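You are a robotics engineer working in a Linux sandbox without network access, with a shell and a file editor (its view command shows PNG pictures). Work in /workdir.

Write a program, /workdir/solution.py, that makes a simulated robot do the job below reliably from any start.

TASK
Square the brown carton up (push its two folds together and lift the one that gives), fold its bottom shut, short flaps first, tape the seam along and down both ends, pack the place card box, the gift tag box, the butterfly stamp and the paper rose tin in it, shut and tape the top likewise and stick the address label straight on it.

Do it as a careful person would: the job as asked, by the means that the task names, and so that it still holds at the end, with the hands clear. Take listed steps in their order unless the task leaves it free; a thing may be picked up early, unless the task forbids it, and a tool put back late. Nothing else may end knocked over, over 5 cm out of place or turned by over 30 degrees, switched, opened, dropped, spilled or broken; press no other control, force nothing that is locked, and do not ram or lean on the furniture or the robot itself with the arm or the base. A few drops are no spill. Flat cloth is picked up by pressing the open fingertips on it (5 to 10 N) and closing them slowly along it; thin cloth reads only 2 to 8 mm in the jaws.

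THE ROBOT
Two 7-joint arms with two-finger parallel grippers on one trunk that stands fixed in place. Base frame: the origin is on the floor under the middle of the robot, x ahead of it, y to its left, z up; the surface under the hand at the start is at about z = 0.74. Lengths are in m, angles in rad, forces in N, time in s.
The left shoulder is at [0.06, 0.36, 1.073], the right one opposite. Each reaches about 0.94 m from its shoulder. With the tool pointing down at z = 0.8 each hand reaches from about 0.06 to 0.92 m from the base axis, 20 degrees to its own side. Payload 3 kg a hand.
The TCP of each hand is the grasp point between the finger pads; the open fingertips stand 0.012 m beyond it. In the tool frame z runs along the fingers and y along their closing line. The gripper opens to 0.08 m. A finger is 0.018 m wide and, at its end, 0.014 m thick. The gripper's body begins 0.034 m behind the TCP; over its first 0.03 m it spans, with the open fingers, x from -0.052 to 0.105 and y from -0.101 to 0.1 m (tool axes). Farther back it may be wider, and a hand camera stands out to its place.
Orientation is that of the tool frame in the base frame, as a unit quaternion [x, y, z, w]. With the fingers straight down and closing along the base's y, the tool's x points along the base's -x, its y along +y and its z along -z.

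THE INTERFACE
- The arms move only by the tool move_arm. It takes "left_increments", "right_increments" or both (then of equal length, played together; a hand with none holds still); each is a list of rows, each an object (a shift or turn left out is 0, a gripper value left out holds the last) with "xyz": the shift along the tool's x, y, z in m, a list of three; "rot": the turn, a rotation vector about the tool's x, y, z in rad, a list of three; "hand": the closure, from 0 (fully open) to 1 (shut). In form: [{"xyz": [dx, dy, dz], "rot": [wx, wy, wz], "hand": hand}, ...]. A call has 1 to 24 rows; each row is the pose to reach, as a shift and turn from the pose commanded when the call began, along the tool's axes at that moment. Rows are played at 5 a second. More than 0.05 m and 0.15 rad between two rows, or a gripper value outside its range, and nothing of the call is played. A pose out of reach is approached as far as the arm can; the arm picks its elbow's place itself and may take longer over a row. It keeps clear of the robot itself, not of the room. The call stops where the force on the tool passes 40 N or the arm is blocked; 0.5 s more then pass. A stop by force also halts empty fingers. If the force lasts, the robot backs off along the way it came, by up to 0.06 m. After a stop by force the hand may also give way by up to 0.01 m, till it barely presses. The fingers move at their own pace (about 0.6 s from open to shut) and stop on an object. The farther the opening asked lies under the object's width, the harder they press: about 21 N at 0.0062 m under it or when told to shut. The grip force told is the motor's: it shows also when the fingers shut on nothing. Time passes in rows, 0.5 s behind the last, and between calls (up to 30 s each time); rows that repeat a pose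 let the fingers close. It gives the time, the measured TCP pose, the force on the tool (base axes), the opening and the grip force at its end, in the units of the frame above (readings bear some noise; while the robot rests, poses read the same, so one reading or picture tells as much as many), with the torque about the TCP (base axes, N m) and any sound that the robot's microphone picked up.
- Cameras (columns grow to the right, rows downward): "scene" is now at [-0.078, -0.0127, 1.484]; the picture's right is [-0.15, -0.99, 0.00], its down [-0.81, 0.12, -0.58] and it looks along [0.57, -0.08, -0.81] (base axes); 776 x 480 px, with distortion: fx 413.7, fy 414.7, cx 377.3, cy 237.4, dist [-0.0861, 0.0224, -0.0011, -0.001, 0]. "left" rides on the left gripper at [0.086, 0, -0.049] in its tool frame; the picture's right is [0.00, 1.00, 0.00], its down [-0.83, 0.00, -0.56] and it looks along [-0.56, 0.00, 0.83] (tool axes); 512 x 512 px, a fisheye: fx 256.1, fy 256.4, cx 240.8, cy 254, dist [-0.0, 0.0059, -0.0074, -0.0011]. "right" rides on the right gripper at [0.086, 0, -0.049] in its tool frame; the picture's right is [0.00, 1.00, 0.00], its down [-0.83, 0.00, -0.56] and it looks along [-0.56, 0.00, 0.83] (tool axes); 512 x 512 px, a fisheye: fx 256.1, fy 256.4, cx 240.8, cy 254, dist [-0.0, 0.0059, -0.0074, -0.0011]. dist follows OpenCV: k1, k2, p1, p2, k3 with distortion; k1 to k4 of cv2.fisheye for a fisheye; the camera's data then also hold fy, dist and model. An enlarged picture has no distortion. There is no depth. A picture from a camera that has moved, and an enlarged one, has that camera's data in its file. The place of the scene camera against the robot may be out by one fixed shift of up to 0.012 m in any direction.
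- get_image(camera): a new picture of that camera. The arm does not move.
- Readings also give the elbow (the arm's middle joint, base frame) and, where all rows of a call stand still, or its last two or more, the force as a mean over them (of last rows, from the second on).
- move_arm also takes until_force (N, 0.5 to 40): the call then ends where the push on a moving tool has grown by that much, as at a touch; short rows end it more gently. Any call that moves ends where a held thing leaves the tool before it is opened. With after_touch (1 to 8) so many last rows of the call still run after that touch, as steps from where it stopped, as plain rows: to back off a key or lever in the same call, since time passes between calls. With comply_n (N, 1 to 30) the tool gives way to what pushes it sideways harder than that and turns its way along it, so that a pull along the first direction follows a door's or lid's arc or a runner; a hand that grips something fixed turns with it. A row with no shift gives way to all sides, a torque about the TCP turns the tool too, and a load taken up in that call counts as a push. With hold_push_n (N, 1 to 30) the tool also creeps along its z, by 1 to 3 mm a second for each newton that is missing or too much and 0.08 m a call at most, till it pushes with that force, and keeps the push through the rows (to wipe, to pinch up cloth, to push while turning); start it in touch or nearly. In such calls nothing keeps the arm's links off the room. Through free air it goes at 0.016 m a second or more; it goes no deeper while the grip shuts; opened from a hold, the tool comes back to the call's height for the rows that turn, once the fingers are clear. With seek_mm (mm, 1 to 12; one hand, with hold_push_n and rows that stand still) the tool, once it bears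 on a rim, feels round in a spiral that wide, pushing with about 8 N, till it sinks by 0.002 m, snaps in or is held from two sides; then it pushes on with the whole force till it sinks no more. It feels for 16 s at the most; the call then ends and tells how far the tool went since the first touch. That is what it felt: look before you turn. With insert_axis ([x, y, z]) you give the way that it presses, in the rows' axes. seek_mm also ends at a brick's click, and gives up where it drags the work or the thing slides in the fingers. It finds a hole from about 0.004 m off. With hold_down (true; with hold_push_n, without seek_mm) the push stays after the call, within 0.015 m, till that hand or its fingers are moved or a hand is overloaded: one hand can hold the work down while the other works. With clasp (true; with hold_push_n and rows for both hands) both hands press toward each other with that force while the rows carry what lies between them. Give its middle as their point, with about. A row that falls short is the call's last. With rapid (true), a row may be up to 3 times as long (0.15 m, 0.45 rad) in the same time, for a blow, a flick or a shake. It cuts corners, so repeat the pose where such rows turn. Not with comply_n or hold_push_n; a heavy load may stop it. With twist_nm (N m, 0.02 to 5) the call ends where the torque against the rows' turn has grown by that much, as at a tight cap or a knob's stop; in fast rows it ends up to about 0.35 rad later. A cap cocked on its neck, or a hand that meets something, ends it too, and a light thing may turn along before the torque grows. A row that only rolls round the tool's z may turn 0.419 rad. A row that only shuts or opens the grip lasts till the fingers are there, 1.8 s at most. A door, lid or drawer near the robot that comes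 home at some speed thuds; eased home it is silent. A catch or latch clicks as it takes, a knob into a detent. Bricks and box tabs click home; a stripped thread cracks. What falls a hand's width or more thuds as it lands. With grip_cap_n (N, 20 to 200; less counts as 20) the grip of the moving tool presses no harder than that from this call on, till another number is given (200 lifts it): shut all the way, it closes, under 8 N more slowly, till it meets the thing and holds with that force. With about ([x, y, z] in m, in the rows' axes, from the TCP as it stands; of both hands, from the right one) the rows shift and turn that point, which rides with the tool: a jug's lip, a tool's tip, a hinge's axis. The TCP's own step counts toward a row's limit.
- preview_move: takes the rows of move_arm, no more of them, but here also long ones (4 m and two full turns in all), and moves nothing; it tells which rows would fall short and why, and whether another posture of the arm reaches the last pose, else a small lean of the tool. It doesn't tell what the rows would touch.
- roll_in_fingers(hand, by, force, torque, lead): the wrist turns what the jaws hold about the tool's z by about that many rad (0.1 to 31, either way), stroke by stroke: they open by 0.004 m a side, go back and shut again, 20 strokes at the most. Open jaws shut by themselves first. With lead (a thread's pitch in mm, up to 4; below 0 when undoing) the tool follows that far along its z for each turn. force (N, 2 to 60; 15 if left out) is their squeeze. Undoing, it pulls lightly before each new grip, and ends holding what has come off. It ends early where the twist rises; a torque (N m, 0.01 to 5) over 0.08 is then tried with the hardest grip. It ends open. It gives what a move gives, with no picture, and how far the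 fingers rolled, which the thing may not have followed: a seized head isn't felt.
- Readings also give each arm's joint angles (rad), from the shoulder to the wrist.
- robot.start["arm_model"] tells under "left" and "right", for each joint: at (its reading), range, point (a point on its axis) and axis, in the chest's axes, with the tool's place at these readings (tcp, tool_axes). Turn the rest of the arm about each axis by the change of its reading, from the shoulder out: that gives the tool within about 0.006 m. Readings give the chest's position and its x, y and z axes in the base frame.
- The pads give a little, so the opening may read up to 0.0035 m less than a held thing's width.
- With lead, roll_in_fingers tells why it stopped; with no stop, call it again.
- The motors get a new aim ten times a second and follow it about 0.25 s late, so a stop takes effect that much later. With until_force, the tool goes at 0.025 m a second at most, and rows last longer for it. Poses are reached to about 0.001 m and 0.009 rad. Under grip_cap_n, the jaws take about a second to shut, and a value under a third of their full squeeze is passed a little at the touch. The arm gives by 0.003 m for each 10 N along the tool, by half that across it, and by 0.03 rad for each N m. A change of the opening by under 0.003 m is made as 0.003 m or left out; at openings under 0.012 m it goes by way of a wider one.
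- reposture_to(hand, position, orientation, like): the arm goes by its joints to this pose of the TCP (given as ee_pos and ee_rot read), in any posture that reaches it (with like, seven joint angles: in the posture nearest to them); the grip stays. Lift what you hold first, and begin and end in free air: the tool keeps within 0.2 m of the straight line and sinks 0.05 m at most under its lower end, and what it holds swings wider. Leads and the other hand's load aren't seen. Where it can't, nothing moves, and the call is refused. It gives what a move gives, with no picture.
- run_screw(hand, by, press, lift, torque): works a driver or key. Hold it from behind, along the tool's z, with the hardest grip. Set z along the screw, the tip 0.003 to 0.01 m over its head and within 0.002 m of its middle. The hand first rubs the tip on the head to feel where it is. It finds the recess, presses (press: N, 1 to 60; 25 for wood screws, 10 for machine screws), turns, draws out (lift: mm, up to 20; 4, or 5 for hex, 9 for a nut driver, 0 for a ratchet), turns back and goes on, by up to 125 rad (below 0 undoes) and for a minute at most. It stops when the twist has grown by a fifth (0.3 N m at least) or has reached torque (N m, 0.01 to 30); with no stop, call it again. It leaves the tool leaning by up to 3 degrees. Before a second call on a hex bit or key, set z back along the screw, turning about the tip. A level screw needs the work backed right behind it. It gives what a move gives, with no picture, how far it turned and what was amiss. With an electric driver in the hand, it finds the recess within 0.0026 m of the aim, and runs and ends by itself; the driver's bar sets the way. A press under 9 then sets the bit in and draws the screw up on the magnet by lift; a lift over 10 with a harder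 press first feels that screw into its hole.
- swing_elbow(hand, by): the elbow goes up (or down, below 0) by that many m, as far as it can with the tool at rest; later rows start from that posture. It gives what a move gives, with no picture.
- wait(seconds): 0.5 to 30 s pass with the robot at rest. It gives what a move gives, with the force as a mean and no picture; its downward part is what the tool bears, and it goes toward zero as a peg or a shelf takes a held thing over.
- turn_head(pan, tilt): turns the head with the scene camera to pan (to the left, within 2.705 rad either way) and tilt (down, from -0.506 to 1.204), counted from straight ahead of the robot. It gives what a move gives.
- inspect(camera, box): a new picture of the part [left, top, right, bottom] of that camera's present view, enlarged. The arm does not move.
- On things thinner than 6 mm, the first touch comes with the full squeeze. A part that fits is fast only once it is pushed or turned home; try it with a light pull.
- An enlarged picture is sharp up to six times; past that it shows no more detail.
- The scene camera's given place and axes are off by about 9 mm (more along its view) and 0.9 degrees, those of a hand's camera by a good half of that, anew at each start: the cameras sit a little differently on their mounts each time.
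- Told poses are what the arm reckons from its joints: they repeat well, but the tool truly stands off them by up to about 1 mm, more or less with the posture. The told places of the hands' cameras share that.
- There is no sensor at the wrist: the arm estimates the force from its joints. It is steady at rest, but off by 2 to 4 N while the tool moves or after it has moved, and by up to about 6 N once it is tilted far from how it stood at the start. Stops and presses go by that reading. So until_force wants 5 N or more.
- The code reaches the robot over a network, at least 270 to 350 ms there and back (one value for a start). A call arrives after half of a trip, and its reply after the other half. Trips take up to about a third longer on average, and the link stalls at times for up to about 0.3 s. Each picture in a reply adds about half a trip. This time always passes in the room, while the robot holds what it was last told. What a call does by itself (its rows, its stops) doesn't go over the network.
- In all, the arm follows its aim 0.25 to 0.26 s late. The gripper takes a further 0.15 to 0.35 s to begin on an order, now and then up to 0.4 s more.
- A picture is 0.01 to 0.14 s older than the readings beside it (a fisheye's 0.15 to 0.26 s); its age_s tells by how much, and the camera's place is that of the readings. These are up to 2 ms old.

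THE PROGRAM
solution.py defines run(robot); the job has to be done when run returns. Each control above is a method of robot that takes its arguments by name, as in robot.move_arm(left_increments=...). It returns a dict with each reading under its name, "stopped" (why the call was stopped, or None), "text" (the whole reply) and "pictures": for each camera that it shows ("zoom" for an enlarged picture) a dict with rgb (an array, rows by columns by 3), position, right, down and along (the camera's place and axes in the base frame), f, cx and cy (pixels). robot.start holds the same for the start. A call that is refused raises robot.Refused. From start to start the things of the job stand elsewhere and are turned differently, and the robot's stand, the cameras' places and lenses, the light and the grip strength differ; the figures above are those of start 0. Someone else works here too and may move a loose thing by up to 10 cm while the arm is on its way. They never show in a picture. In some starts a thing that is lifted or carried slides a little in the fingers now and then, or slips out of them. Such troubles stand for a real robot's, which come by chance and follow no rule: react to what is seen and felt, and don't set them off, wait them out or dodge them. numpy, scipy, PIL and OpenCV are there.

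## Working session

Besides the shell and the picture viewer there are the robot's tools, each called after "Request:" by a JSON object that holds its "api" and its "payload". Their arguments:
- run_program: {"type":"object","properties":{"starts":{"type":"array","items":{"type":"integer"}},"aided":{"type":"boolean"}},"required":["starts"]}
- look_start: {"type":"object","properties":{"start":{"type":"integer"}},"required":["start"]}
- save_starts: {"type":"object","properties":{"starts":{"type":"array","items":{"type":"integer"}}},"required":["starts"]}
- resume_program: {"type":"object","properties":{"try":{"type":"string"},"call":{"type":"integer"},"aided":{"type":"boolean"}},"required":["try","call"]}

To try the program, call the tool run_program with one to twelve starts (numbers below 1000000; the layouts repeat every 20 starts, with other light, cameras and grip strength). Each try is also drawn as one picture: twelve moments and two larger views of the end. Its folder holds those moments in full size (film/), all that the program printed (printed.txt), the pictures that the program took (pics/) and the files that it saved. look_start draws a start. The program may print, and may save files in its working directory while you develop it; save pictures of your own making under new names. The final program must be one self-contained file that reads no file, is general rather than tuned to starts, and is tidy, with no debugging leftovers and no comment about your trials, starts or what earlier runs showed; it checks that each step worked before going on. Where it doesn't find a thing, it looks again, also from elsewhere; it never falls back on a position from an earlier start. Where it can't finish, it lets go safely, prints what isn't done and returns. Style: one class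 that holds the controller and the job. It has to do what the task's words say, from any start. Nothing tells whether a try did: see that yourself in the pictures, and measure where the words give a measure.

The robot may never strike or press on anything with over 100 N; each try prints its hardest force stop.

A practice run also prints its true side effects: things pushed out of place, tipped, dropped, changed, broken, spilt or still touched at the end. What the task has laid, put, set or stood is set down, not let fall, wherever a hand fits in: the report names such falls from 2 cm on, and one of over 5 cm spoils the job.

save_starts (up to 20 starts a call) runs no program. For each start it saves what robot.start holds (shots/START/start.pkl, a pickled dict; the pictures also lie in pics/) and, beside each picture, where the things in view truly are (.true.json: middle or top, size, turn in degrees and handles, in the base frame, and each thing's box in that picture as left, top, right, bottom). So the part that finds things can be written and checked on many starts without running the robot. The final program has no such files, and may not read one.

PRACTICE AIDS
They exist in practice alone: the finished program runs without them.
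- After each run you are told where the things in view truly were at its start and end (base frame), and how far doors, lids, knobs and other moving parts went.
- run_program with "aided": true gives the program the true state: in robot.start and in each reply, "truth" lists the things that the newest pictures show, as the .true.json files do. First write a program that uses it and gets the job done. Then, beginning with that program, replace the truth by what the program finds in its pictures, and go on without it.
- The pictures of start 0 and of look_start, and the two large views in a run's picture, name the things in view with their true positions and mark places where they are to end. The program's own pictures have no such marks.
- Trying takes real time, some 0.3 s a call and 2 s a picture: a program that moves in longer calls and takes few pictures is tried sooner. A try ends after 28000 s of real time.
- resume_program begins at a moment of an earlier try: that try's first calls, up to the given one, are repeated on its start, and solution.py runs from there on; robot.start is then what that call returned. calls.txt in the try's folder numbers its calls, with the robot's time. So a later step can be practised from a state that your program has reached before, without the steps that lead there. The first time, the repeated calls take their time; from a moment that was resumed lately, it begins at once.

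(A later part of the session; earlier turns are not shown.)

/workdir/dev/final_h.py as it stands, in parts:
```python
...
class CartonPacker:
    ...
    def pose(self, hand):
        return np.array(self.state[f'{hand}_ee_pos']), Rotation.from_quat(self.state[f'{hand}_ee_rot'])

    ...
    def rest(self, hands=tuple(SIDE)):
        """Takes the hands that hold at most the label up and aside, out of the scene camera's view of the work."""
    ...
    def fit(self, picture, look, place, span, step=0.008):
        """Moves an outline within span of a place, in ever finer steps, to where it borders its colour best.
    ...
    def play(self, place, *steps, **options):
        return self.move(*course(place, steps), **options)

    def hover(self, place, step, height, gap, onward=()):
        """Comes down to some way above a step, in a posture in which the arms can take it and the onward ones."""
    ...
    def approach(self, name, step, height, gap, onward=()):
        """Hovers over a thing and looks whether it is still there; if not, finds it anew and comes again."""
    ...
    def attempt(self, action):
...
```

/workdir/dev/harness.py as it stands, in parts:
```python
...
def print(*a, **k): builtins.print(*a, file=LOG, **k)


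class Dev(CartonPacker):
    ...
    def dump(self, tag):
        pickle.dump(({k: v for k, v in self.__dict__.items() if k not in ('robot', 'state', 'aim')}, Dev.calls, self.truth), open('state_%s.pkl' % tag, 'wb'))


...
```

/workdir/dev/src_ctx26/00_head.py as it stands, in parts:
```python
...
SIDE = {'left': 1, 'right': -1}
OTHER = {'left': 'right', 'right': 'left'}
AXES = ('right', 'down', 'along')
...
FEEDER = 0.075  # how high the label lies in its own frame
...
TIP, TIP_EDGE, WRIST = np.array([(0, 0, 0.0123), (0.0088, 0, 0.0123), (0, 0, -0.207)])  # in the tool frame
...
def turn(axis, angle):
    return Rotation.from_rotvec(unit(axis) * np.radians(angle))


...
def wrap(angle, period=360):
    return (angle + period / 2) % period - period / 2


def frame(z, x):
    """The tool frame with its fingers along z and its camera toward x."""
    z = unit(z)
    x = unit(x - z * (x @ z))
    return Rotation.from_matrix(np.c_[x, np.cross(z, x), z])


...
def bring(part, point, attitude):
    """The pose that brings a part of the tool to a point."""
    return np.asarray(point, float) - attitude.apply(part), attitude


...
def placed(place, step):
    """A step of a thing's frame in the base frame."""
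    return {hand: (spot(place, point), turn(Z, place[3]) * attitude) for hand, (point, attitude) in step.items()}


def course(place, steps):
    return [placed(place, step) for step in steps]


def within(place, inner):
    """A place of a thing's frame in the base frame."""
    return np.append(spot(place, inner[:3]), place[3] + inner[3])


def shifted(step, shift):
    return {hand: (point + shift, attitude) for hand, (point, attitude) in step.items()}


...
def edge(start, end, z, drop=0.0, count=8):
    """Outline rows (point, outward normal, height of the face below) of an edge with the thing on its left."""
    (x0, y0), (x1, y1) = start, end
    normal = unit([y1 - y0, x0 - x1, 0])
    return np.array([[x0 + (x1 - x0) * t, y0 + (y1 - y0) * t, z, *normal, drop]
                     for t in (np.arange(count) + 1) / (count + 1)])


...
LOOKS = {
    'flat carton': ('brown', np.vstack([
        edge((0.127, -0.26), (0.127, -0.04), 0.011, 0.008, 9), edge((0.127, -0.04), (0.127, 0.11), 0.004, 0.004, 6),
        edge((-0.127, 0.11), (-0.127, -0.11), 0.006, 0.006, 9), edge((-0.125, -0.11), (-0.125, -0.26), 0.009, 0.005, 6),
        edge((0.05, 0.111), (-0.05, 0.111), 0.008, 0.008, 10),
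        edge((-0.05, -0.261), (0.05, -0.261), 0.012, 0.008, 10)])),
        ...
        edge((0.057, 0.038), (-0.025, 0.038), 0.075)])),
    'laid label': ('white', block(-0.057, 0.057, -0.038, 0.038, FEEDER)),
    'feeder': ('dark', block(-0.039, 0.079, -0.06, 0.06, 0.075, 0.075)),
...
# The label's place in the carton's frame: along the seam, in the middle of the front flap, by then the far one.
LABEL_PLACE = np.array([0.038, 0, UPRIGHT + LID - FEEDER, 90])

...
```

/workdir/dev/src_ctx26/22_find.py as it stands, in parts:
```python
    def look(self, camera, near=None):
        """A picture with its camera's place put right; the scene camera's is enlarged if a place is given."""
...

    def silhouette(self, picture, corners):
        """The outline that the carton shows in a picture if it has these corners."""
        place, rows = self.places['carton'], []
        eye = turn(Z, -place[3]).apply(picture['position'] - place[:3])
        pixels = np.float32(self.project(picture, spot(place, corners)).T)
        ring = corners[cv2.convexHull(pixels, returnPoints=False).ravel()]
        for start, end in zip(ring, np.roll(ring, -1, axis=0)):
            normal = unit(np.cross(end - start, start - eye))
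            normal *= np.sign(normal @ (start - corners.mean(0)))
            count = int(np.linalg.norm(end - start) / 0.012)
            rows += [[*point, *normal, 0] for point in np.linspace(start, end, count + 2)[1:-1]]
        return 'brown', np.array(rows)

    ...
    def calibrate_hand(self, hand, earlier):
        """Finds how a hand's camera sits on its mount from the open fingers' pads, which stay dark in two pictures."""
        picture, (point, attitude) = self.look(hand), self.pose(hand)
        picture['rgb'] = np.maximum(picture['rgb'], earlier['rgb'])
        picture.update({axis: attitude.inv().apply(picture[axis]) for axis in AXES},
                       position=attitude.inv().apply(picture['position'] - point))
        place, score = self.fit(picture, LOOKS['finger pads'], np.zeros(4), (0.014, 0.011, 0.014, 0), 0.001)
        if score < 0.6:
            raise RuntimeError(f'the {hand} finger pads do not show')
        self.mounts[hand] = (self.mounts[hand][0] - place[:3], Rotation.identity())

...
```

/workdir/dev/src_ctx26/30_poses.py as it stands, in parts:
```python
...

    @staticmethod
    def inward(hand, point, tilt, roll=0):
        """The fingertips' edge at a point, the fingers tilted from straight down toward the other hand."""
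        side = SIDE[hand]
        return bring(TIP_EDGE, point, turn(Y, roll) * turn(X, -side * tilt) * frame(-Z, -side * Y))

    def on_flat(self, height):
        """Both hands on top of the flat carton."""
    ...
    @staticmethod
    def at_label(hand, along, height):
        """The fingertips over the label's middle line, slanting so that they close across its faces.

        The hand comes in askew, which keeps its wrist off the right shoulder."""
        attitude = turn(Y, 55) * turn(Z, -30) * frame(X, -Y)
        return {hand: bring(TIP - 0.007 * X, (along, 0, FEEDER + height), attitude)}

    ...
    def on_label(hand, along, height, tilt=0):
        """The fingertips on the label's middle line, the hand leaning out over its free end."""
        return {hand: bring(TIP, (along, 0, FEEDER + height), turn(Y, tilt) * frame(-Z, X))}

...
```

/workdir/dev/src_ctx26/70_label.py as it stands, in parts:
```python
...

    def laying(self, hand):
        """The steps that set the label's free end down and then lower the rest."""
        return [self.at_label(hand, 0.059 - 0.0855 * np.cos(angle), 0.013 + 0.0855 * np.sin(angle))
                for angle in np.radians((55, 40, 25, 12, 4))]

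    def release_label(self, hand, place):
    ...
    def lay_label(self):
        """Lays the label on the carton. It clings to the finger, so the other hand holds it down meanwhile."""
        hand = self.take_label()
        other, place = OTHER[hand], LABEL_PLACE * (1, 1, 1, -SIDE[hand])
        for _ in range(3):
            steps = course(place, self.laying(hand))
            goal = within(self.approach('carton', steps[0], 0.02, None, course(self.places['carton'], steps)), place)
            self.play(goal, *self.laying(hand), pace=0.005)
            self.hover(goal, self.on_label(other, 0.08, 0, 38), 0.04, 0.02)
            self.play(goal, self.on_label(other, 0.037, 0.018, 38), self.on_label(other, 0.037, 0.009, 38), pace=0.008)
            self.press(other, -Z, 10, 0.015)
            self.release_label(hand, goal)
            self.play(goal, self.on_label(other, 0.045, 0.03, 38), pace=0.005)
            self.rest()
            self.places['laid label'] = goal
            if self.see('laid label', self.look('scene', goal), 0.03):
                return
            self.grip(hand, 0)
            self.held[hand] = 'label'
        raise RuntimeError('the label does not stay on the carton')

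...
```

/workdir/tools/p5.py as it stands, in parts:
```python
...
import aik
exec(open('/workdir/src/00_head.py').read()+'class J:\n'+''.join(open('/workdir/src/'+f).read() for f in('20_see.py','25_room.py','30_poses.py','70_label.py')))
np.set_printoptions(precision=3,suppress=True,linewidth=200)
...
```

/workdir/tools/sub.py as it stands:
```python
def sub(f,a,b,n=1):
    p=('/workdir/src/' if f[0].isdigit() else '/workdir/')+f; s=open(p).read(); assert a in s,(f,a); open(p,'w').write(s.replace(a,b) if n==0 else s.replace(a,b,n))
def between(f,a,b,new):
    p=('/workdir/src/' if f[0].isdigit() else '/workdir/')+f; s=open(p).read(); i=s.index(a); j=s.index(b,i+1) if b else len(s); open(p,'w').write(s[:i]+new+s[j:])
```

```bash
cd /workdir && sed -n 235,290p src/10_move.py; sed -n 26,135p src/00_head.py | grep -v '^$'; cat tools/build.py | head -60
```

```text
        for hand in hands:
            if self.aim[hand][0][2] < 1.0:
                self.move(overhead({hand: self.aim[hand]}, 1.08), roughly=True)
            far = np.abs(self.joints(hand) - AT_REST).max() > 0.6
            if far and not self.repose(hand, homes[hand], AT_REST):
                self.move({hand: (homes[hand][0], self.aim[hand][1])}, roughly=True)
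                if not self.repose(hand, homes[hand], AT_REST):
                    self.repose_by_halves(hand, homes[hand], AT_REST)
        self.move(homes)

BOARD = 0.006  # how thick the board is on which the goods lie
DROOP = 0.005  # how much lower the handle of an upturned gun is, midway in its rocking on the hub
SPREAD = 44  # how far long flaps lean out after they have been bent level
TIP, TIP_EDGE, WRIST = np.array([(0, 0, 0.0123), (0.0088, 0, 0.0123), (0, 0, -0.207)])  # in the tool frame
BATCH = 500  # how many places are weighed at a time, which bounds the memory in use
def unit(v):
    return np.asarray(v, float) / np.linalg.norm(v)
def turn(axis, angle):
    return Rotation.from_rotvec(unit(axis) * np.radians(angle))
def heading(yaw):
    return turn(Z, yaw).apply(X)
def wrap(angle, period=360):
    return (angle + period / 2) % period - period / 2
def frame(z, x):
    """The tool frame with its fingers along z and its camera toward x."""
    z = unit(z)
    x = unit(x - z * (x @ z))
    return Rotation.from_matrix(np.c_[x, np.cross(z, x), z])
DOWN = frame(-Z, -X)
def bring(part, point, attitude):
    """The pose that brings a part of the tool to a point."""
    return np.asarray(point, float) - attitude.apply(part), attitude
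def blend(pose, other, share):
    """The pose at a share of the straight way from one pose to another."""
    spin = (pose[1].inv() * other[1]).as_rotvec()
    return pose[0] + share * (other[0] - pose[0]), pose[1] * Rotation.from_rotvec(share * spin)
def rows_through(start, steps, pace=0.045):
    """Rows that take the hands from one step through others in straight lines, by pace m at the most."""
    last, rows = start, []
    for step in steps:
        goal = {**last, **step}
        count = max(1, *(int(np.ceil(max(np.linalg.norm(goal[hand][0] - point) / pace,
                                         (attitude.inv() * goal[hand][1]).magnitude() / 0.14)))
                         for hand, (point, attitude) in last.items()))
        rows += [{hand: blend(last[hand], goal[hand], k / count) for hand in start} for k in range(1, count + 1)]
        last = rows[-1]
    return rows
def apart(place, other):
    """The distance between places, with a degree of yaw counted as 2 mm."""
    return np.linalg.norm((place - other) * (1, 1, 0, 0.002), axis=-1)
def spot(place, points):
    """Points of a thing's frame in the base frame."""
    return place[:3] + turn(Z, place[3]).apply(points)
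def placed(place, step):
    """A step of a thing's frame in the base frame."""
    return {hand: (spot(place, point), turn(Z, place[3]) * attitude) for hand, (point, attitude) in step.items()}
def course(place, steps):
    return [placed(place, step) for step in steps]
def within(place, inner):
    """A place of a thing's frame in the base frame."""
    return np.append(spot(place, inner[:3]), place[3] + inner[3])
def shifted(step, shift):
    return {hand: (point + shift, attitude) for hand, (point, attitude) in step.items()}
def backed(step, way):
    """A step drawn back along the fingers."""
    return {hand: bring(way * Z, *pose) for hand, pose in step.items()}
def wrist(hand, pose):
    """Where the wrist is from its shoulder."""
    return pose[0] + pose[1].apply(WRIST) - SHOULDER * (1, SIDE[hand], 1)
def overhead(step, height=1.05):
    """A step raised to a height, and drawn forward or inward where a wrist would be too near a shoulder."""
    raised = {}
    for hand, (point, attitude) in step.items():
        x, y, _ = wrist(hand, (point, attitude))
        clear_x, clear_y = np.sqrt(np.maximum(0.36 ** 2 - np.square([y, x]), 0))
        forward, inward = max(clear_x - x, 0), max(clear_y - SIDE[hand] * y - 2 * SHOULDER[1], 0)
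        raised[hand] = (point + (forward, SIDE[hand] * inward, max(height - point[2], 0)), attitude)
    return raised
def edge(start, end, z, drop=0.0, count=8):
    """Outline rows (point, outward normal, height of the face below) of an edge with the thing on its left."""
    (x0, y0), (x1, y1) = start, end
    normal = unit([y1 - y0, x0 - x1, 0])
"""build.py final | build.py FIRST LAST [-v names] [-r run] [-x extra.py]"""
import sys,glob,base64,pickle,zlib
src=''.join(open(f).read() for f in sorted(glob.glob('/workdir/src/*.py'))); a=sys.argv[1:]
if a[0]!='final':
    opt=lambda k: a[a.index(k)+1] if k in a else None
    first,last=int(a[0]),int(a[1]); saved=None
    if opt('-r'):
        d=glob.glob('/workdir/runs/%s*'%opt('-r'))[0]; f=glob.glob(d+'/**/state_%s.pkl'%(opt('-s') or first),recursive=True)[0]; st=pickle.load(open(f,'rb'))
        import numpy as np
        st[0].setdefault('arms',pickle.load(open(d+'/joints.pkl','rb'))[1] if glob.glob(d+'/joints.pkl') else pickle.load(open('/workdir/shots/0/start.pkl','rb'))['arm_model'])
        if st[0].get('scene'): st[0]['scene']['rgb']=np.zeros((*st[0]['scene']['rgb'].shape[:2],0),np.uint8)
        saved=base64.b64encode(pickle.dumps(st)).decode(); print('resume',d.split('/')[-1],'call',st[1])
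    src+='\nFIRST,LAST,VERBOSE,SAVED=%r\n'%((first,last,(opt('-v') or '').split(','),saved),)+open('/workdir/dev/harness.py').read()
    src+=open(opt('-x')).read() if opt('-x') else '\ndef EXTRA(s): pass\n'
open('/workdir/solution.py','w').write(src); compile(src,'solution.py','exec')
```

```bash
cd /workdir && grep -n "def hover" -A18 src/*.py; cat dev/harness.py | cut -c1-260
```

```text
src/40_carton.py:6:    def hover(self, place, step, height, gap, onward=()):
src/40_carton.py-7-        """Comes down to some way above a step, in a posture in which the arms can take it and the onward ones."""
src/40_carton.py-8-        goal = placed(place, shifted(step, height * Z))
src/40_carton.py-9-        aloft = max([1.05] + [TABLE + corners[:, 2].max() + 0.11 for corners in self.shapes])
src/40_carton.py-10-        above = overhead(goal, aloft)
src/40_carton.py-11-        self.rise(goal, aloft)
src/40_carton.py-12-        for hand in goal:
src/40_carton.py-13-            steps = [other for other in (goal, placed(place, step), *onward) if hand in other]
src/40_carton.py-14-            self.prepare(hand, above[hand], [*steps, overhead(steps[-1])])
src/40_carton.py-15-        self.move(above, above, goal, gap=gap)
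src/40_carton.py-16-
src/40_carton.py-17-    def approach(self, name, step, height, gap, onward=()):
src/40_carton.py-18-        """Hovers over a thing and looks whether it is still there; if not, finds it anew and comes again."""
src/40_carton.py-19-        hidden = False
src/40_carton.py-20-        for _ in range(4):
src/40_carton.py-21-            place = self.places[name]
src/40_carton.py-22-            self.hover(place, step, height, gap, onward)
src/40_carton.py-23-            shows = self.see(name, self.look('scene', place), shown=0.5)
src/40_carton.py-24-            if apart(self.places[name], place) < 0.014 and (shows or hidden):


# ======================= practice harness =======================
import pickle, base64, traceback, sys
np.set_printoptions(precision=3, suppress=True, linewidth=200)
import builtins
LOG = open('log.txt', 'w', buffering=1)
def print(*a, **k): builtins.print(*a, file=LOG, **k)


class Dev(CartonPacker):
    calls = 0
    elbow = 0
    last = None
    truth = {}
    rel = {}

    def prepare(self, hand, pose, steps, **k):
        self.leeways = []; n = Dev.calls; super().prepare(hand, pose, steps, **k)
        now = np.array([self.state[hand + '_joint angles']]); a = self.leeways[0]; fr = [f.name for f in traceback.extract_stack() if f.name not in ('hover', 'approach', 'prepare', 'grasp', 'grasp_gun')][-1]
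        b = self.strain(hand, now, self.aim[hand], [{hand: pose}, *steps])[0] if Dev.calls > n else a
        if b > 1.0 or 'P' in VERBOSE and Dev.calls > n: print('  #%d STRAIN' % Dev.calls, fr, hand, '%.2f -> %.2f (best %.2f)' % (a, b, min(self.leeways[:2])), now[0].round(1))

    def strain(self, *a):
        r = super().strain(*a); self.leeways.append(r.min(initial=9)); return r

    def call(self, control, **k):
        Dev.calls += 1
        before = {h: (list(self.state[h + '_joint angles']), self.aim[h][0].copy(), self.aim[h][1].as_quat()) for h in SIDE}; t0 = self.state['time_s']
        r = super().call(control, **k)
        self.note(control, k, before, t0, r)
        for t in r.get('truth') or []:
            self.truth[t['name']] = t
        for h, n in self.held.items():
            m = {'gun': 'red parcel tape gun', 'label': 'address label'}.get(n, n)
            if n != 'label' and any(t['name'] == m for t in r.get('truth') or []) and control != 'get_image' and control != 'inspect':
                t = self.truth[m]; p, R = self.pose(h)
                rel = np.r_[R.inv().apply(np.array(t['centre']) - p), R.inv().apply(np.array(t['handles'][0]) - p) if n == 'gun' else []] * 1e3
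                old = Dev.rel.get(h)
                if old is None or old[0] != n or np.abs(rel - old[1]).max() > 2.5:
                    print('  #%d INHAND' % Dev.calls, n, np.round(rel), 'tilt', t['tilt'], 'gap %.4f' % self.gap(h), traceback.extract_stack()[-4].name); Dev.rel[h] = (n, rel)
        for h in SIDE:
            if h not in self.held: Dev.rel.pop(h, None)
        if 'right_elbow' in r and r['right_elbow'][1] < (self.wall or -0.72) + 0.04 and r['right_elbow'][1] < Dev.elbow - 0.005:
            Dev.elbow = r['right_elbow'][1]; print('  #%d ELBOW' % Dev.calls, np.round(r['right_elbow'], 3), [f.name + ':%d' % f.lineno for f in traceback.extract_stack()[-6:-2]])
        if control == 'preview_move' and 'every row' not in r['text']: print('  #%d PREVIEW' % Dev.calls, list(k), [f.name for f in traceback.extract_stack()[-6:-3]], r['text'][22:160].replace('\n', ' '))
        if r.get('stopped') and 'set_down' not in [f.name for f in traceback.extract_stack()]: print('  #%d STOP' % Dev.calls, r['stopped'][:120], [f.name for f in traceback.extract_stack()[-5:-1]])
        if VERBOSE and control in ('move_arm', 'reposture_to'):
            fr = [f for f in traceback.extract_stack() if f.name not in ('call', 'move', 'play', 'shift', 'grip', 'rise', 'press', 'repose', 'hover', 'rest', 'roll', 'fold')][-1]
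            if fr.name in VERBOSE and not (self.last == (fr.lineno, tuple(np.round(self.force('right') / 3))) and fr.name == 'stroke') and not any(f.name in ('rest', 'hover') for f in traceback.extract_stack()):
                print('  #%d %s:%d' % (Dev.calls, fr.name, fr.lineno), *[h[0] + str(np.round(self.force(h), 1)) + ' %.3f' % self.gap(h) for h in SIDE if h + '_increments' in k or k.get('hand') == h], self.folds() if 'F' in VERBOSE else '', self.gun() if 'G' in
            self.last = (fr.lineno, tuple(np.round(self.force('right') / 3)))
        return r

    jlog = []

    def note(self, control, k, before, t0, r):
        if control in ('move_arm', 'reposture_to', 'preview_move', 'swing_elbow'):
            Dev.jlog.append(dict(n=Dev.calls, control=control, k=k, before=before, dt=self.state['time_s'] - t0, stopped=r.get('stopped'), text=r.get('text', '')[:300] if control == 'preview_move' else '',
                                 after={h: (list(self.state[h + '_joint angles']), *[np.array(self.state[h + e]) for e in ('_ee_pos', '_ee_rot', '_elbow', '_force')]) for h in SIDE},
                                 stack=[f.name for f in traceback.extract_stack()[-10:-2]]))

    def repose(self, hand, pose, like):
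        before = {h: (list(self.state[h + '_joint angles']), self.aim[h][0].copy(), self.aim[h][1].as_quat()) for h in SIDE}; t0 = self.state['time_s']
        Dev.calls += 1; rp = self.robot; me = self
        class Spy:
            Refused = rp.Refused
            def reposture_to(s, **k):
                try: return rp.reposture_to(**k)
                except rp.Refused as e: me.why = str(e); raise
        self.robot = Spy()
        try: ok = super().repose(hand, pose, like)
        finally: self.robot = rp
        self.note('reposture_to', dict(hand=hand, like=list(like), ok=ok), before, t0, {})
        fr = [f.name for f in traceback.extract_stack()]
        if not ok: print('  #%d repose' % Dev.calls, hand, fr[-4:-2], np.round(like, 1), self.why[:110])
        return ok

    def folds(self):
        return ' '.join(sorted(''.join(w[0] for w in n.split()[2:]) + '%d' % t['now'] for n, t in self.truth.items() if n.startswith('brown carton') and 'now' in t and abs(t['now']) >= 1 and 'left wall' not in n and 'back wall' not in n))

    def gun(self):
        t = self.truth['red parcel tape gun']; p, R = self.pose('right'); h = np.array(t['handles'][0]); d = R.inv().apply(np.array(t['centre']) - h)
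        beta = np.degrees(np.arctan2(d[2], d[0])); q = turn(Y, beta).apply(R.inv().apply(p - h))
        return 'gun beta %.1f side %.1f a %.1f b %.1f c %.1f' % (beta, d[1] * 1e3, q[0] * 1e3, q[1] * 1e3, -q[2] * 1e3)

    def true_place(self, n):
        if n == 'tipped gun':
            t = self.truth['red parcel tape gun']; h = np.array(t['handles'][0]); d = np.array(t['centre']) - h; th = np.arctan2(d[2], np.hypot(*d[:2])) + 0.178; yaw = np.degrees(np.arctan2(d[1], d[0]))
            return np.array([*(h + (0.1268 * np.cos(th) + 0.026 * np.sin(th)) * heading(yaw))[:2], 0.74, yaw])
        m = {'flat carton': 'brown carton', 'carton': 'brown carton', 'gun': 'red parcel tape gun', 'upturned gun': 'red parcel tape gun', 'label': 'address label', 'laid label': 'address label', 'feeder': 'address label', 'board': 'order board', 'leaflet': 'c
        if m not in self.truth: return None
        t = self.truth[m]; c = np.array(t['centre']); y = t['yaw']
        if 'gun' in n: c = np.array(t['handles'][0])
        if n in ('flat carton', 'label', 'laid label', 'feeder', 'leaflet', 'carton') or 'box' in n: y += 90
        if n == 'leaflet': c = c - heading(y) * 0.0965
        if n == 'carton' and 'brown carton back wall' in self.truth:
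            c = (c + self.truth['brown carton back wall']['centre']) / 2
        return np.r_[c, y]

    def err(self, n):
        t = self.true_place(n)
        if t is None: return ''
        e = self.places[n] - t
        return '%s %.1f %.1f %.1f' % (n[:6], e[0] * 1e3, e[1] * 1e3, 0 if 'tin' in n else wrap(e[3], 90 if 'stamp' in n or n == 'carton' else 180))

    def fit(self, *a, **k):
        r = super().fit(*a, **k); self.scores = getattr(self, 'scores', []) + [r[1]]; return r

    def see(self, name, picture, *a, **k):
        old = self.places[name]; self.scores = []; ok = super().see(name, picture, *a, **k)
        if 'S' in VERBOSE or name == 'laid label' or (not ok and name != 'label'): print('  #%d see' % Dev.calls, name, ok, 'score %.2f' % max(self.scores), 'moved', np.round((self.places[name] - old)[[0, 1, 3]] * (1e3, 1e3, 1), 1), 'err', self.err(name))
        elif apart(self.places[name], old) > 0.025 and 'survey' not in [f.name for f in traceback.extract_stack()]: print('  #%d MOVED' % Dev.calls, name, np.round((self.places[name] - old)[[0, 1, 3]] * (1e3, 1e3, 1), 1), 'err', self.err(name), [f.name for f i
        return ok

    def taped(self, top):
        ok = super().taped(top); print('  #%d taped' % Dev.calls, ok, self.err('carton')); return ok

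    def recover(self, trouble):
        print('TROUBLE at call', Dev.calls, 't %.0f' % self.state['time_s'], [f.name + ':%d' % f.lineno for f in traceback.extract_tb(trouble.__traceback__)[1:]])
        for h in SIDE: print('TROUBLE', h, self.pose(h)[0], self.force(h), np.round(self.state[h + '_joint angles'], 2))
        self.look('scene'); Dev.calls += 0
        return super().recover(trouble)

    def look(self, camera, near=None):
        p = super().look(camera, near)
        if traceback.extract_stack()[-2].name in ('peel_label', 'fallen_gun', 'lay_label'):
            pickle.dump((p, dict(self.places), dict(self.truth), self.pose('right'), self.pose('left')), open('look_%s_%d.pkl' % (traceback.extract_stack()[-2].name, Dev.calls), 'wb'))
        return p

    def dump(self, tag):
        pickle.dump(({k: v for k, v in self.__dict__.items() if k not in ('robot', 'state', 'aim')}, Dev.calls, self.truth), open('state_%s.pkl' % tag, 'wb'))


def run(robot):
    if 'arm_model' not in robot.start: robot.start['arm_model'] = pickle.loads(base64.b64decode(SAVED))[0]['arms']
    s = Dev(robot)
    if SAVED:
        d, Dev.calls, Dev.truth = pickle.loads(base64.b64decode(SAVED)); s.wall = -0.8; s.__dict__.update(d)
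    try:
        for k, (what, *actions) in list(enumerate(s.steps()))[FIRST:LAST]:
            if not all(s.attempt(a) for a in actions): raise RuntimeError('gave up: ' + what)
            if s.scene is not None: s.scene = {**s.scene, 'rgb': np.broadcast_to(np.uint8(0), s.scene['rgb'].shape)}
            s.dump(k + 1); Dev.elbow = 0
            print('== %d %s: call %d t %.0f' % (k + 1, what, Dev.calls, s.state['time_s']), s.places.get('carton', ''), s.folds() if 'carton' in s.places else '', s.err('carton') if 'carton' in s.places else 'wall %.2f' % s.wall)
            if 'pack' in what: print('   ', *['%s %s' % (n[:5], np.round(np.r_[turn(Z, -s.places['carton'][3]).apply(s.truth[n]['centre'] - s.places['carton'][:3]) * 1e3, s.truth[n]['yaw'] or 0, s.truth[n].get('tilt', 0)])) for n in GOODS if n not in s.places]
        if LAST > 13:
            s.look('scene', s.places['carton']); t = s.truth['address label']; f = s.truth['brown carton front top flap']; w = s.truth['brown carton']['yaw']
            print('LABEL off', np.round(turn(Z, -w).apply(np.array(t['centre']) - f['centre']) * 1e3), 'yaw', wrap(t['yaw'] - w - 90, 180), t['foot_top_z'])
        EXTRA(s)
    except Exception:
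        print('FAILED at call', Dev.calls, repr(sys.exc_info()[1]), [f.name + ':%d' % f.lineno for f in traceback.extract_tb(sys.exc_info()[2])[1:]])
        for h in SIDE: print(h, s.pose(h)[0], s.force(h), np.round(s.state[h + '_joint angles'], 2))
        s.look('scene')
    pickle.dump((Dev.jlog, robot.start.get('arm_model')), open('joints.pkl', 'wb'))
    import resource; print('PEAK MB', resource.getrusage(resource.RUSAGE_SELF).ru_maxrss // 1024, 'cpu', round(resource.getrusage(resource.RUSAGE_SELF).ru_utime))
```

```bash
cd /workdir && python3 - <<'E'
exec(open('/workdir/tools/sub.py').read())
sub('00_head.py',"""    'laid label': ('white',""","""    'held label': ('white', np.vstack([
        edge((0.04, -0.038), (0.085, -0.038), 0), edge((0.085, -0.038), (0.085, 0.038), 0, count=14),
        edge((0.085, 0.038), (0.04, 0.038), 0)])),
    'laid label': ('white',""")
sub('22_find.py','''        picture, (point, attitude) = self.look(hand), self.pose(hand)
        picture['rgb'] = np.maximum(picture['rgb'], earlier['rgb'])
        picture.update({axis: attitude.inv().apply(picture[axis]) for axis in AXES},
                       position=attitude.inv().apply(picture['position'] - point))
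''','''        picture = self.relative(self.look(hand), *self.pose(hand))
        picture['rgb'] = np.maximum(picture['rgb'], earlier['rgb'])
''')
sub('22_find.py','''    def silhouette(self, picture, corners):''','''    @staticmethod
    def relative(picture, point, attitude):
        """The picture with its camera's place and axes in the frame that has this origin and attitude."""
        return {**picture, **{axis: attitude.inv().apply(picture[axis]) for axis in AXES},
                'position': attitude.inv().apply(picture['position'] - point)}

    def silhouette(self, picture, corners):''')
sub('30_poses.py','''    def at_label(hand, along, height):
        """The fingertips over the label's middle line, slanting so that they close across its faces.

        The hand comes in askew, which keeps its wrist off the right shoulder."""
        attitude = turn(Y, 55) * turn(Z, -30) * frame(X, -Y)
        return {hand: bring(TIP - 0.007 * X, (along, 0, FEEDER + height), attitude)}''','''    def at_label(hand, along, height, across=0, skew=0):
        """The fingertips over the label's middle line, slanting so that they close across its faces.

        The hand comes in askew, which keeps its wrist off the right shoulder, and allows for how the label has slid."""
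        attitude = SLANT * turn(Z, -30 - skew) * frame(X, -Y)
        return {hand: bring(TIP - 0.007 * X, (along, -across, FEEDER + height), attitude)}''')
sub('00_head.py','''LABEL_PLACE = ''','''SLANT = turn(Y, 55)  # of the label in the fingers
LABEL_PLACE = ''')
sub('70_label.py','''    def laying(self, hand):
        """The steps that set the label's free end down and then lower the rest."""
        return [self.at_label(hand, 0.059 - 0.0855 * np.cos(angle), 0.013 + 0.0855 * np.sin(angle))
                for angle in np.radians((55, 40, 25, 12, 4))]
''','''    def laying(self, hand, *slide):
        """The steps that set the label's free end down and then lower the rest."""
        return [self.at_label(hand, 0.059 - 0.0855 * np.cos(angle), 0.013 + 0.0855 * np.sin(angle), *slide)
                for angle in np.radians((55, 40, 25, 12, 4))]

    def label_slide(self, hand, place, onward):
        """How far the label has slid across and turned in the fingers, as the other hand sees it over the carton."""
        point, attitude = self.pose(hand)
        self.hover(place, self.on_label(OTHER[hand], 0.16, 0.16, 15), 0, 0.08, onward)
        picture = self.relative(self.look(OTHER[hand]), point + attitude.apply(TIP - 0.007 * X),
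                                turn(Z, place[3]) * SLANT)
        slid, score = self.fit(picture, LOOKS['held label'], np.zeros(4), (0.02, 0.012, 0.008, 16), 0.004)
        return slid[1::2] * (score > 0.4)
''')
between('70_label.py','''        other, place = OTHER[hand], LABEL_PLACE''','''            self.play(goal, self.on_label(other, 0.037, 0.018, 38)''','''        other, place = OTHER[hand], LABEL_PLACE * (1, 1, 1, -SIDE[hand])
        middle, steps, beside = place * (0, 1, 1, 1), self.laying(hand), self.on_label(other, 0.08, 0, 38)
        for _ in range(3):
            onward = course(within(self.places['carton'], place), steps)
            carton = self.approach('carton', placed(middle, steps[0]), 0.025, None, onward)
            goal = within(carton, place)
            laying = self.laying(hand, *self.label_slide(hand, within(carton, middle), [placed(goal, beside)]))
            self.play(goal, shifted(laying[0], 0.02 * Z), pace=0.015)
            self.play(goal, *laying, pace=0.005)
            self.hover(goal, beside, 0.04, 0.02)
''')
E
sed -n '/def lay_label/,/raise/p' src/70_label.py; sed -n '/^# The hand.s tilt/,/^LABEL_PLACE/p' src/00_head.py
cat > dev/x54.py <<'E'

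_sight, _slide = Dev.sight, Dev.label_slide
def sight(s, name, *a, **k):
    ok = _sight(s, name, *a, **k)
    if ok and name == 'label':
        d = np.random.default_rng(int(abs(s.places['gun'][0]) * 1e6)).choice([-9, -5, 0, 0, 5, 9]); p = s.places['label']
        s.places['label'] = within(within(p, np.array([-0.04, 0, 0, d])), np.array([0.04, 0, 0, 0])); print('  DELTA', d)
    return ok
def slide(s, hand, place, onward):
    rel = s.relative; keep = []
    s.relative = lambda *a: keep.append(rel(*a)) or keep[-1]
    s.scores = []; r = _slide(s, hand, place, onward); del s.relative
    t = s.truth['address label']; print('  SLIDE', hand, r, s.scores, 'true', wrap(t['yaw'] + 90 - place[3], 180), t['tilt'], '#%d' % Dev.calls)
    pickle.dump((keep[0], t, place, r), open('slide_%d.pkl' % Dev.calls, 'wb'))
    return r
Dev.sight, Dev.label_slide = sight, slide
def EXTRA(s):
    if LAST > 13: return
    LABEL_PLACE[2] = 0.156 - FEEDER; LABEL_PLACE[0] = 0.01
    s.attempt(s.lay_label); s.look('scene'); t = s.truth['address label']
    print('LAID', np.round(turn(Z, -s.places['carton'][3]).apply(np.array(t['centre']) - s.places['carton'][:3]) * 1e3), wrap(t['yaw'] - s.places['carton'][3], 180), t['tilt'])
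E
python3 tools/build.py 0 2 -x dev/x54.py
```

```text
    def lay_label(self):
        """Lays the label on the carton. It clings to the finger, so the other hand holds it down meanwhile."""
        hand = self.take_label()
        other, place = OTHER[hand], LABEL_PLACE * (1, 1, 1, -SIDE[hand])
        middle, steps, beside = place * (0, 1, 1, 1), self.laying(hand), self.on_label(other, 0.08, 0, 38)
        for _ in range(3):
            onward = course(within(self.places['carton'], place), steps)
            carton = self.approach('carton', placed(middle, steps[0]), 0.025, None, onward)
            goal = within(carton, place)
            laying = self.laying(hand, *self.label_slide(hand, within(carton, middle), [placed(goal, beside)]))
            self.play(goal, shifted(laying[0], 0.02 * Z), pace=0.015)
            self.play(goal, *laying, pace=0.005)
            self.hover(goal, beside, 0.04, 0.02)
            self.play(goal, self.on_label(other, 0.037, 0.018, 38), self.on_label(other, 0.037, 0.009, 38), pace=0.008)
            self.press(other, -Z, 10, 0.015)
            self.release_label(hand, goal)
            self.play(goal, self.on_label(other, 0.045, 0.03, 38), pace=0.005)
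            self.rest()
            self.places['laid label'] = goal
            if self.see('laid label', self.look('scene', goal), 0.03):
                return
            self.grip(hand, 0)
            self.held[hand] = 'label'
        raise RuntimeError('the label does not stay on the carton')
# The hand's tilt and grasp point, in the gun's frame, at which the palm keeps the heavy nose from sinking.
GUN_HELD = (34.2, (0.057, 0, 0.0378))
GUN_SPAN = 0.31  # how far from its shoulder the wrist has to be for that
HANDLE = 0.022
HANG = 40  # how far from plumb the pads' friction holds a gun that hangs by its butt
ROLLER, NOSE, BUTT = np.array([(0.2357, -0.0314, 0.029), (0.247, 0, 0), (-0.045, 0, 0.029)])
# The label's place in the carton's frame: along the seam, in the middle of the front flap, by then the far one.
SLANT = turn(Y, 55)  # of the label in the fingers
LABEL_PLACE = np.array([0.038, 0, UPRIGHT + LID - FEEDER, 90])
```

```bash
cd /workdir && python3 - <<'E'
exec(open('/workdir/tools/sub.py').read())
sub('00_head.py','''SLANT = turn(Y, 55)  # of the label in the fingers
''','')
sub('00_head.py','''# The label's place in the carton's frame''','''SLANT = turn(Y, 55)  # of the label in the fingers
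# The label's place in the carton's frame''')
E
python3 tools/build.py 0 2 -x dev/x54.py
```

```text
(no output)
```

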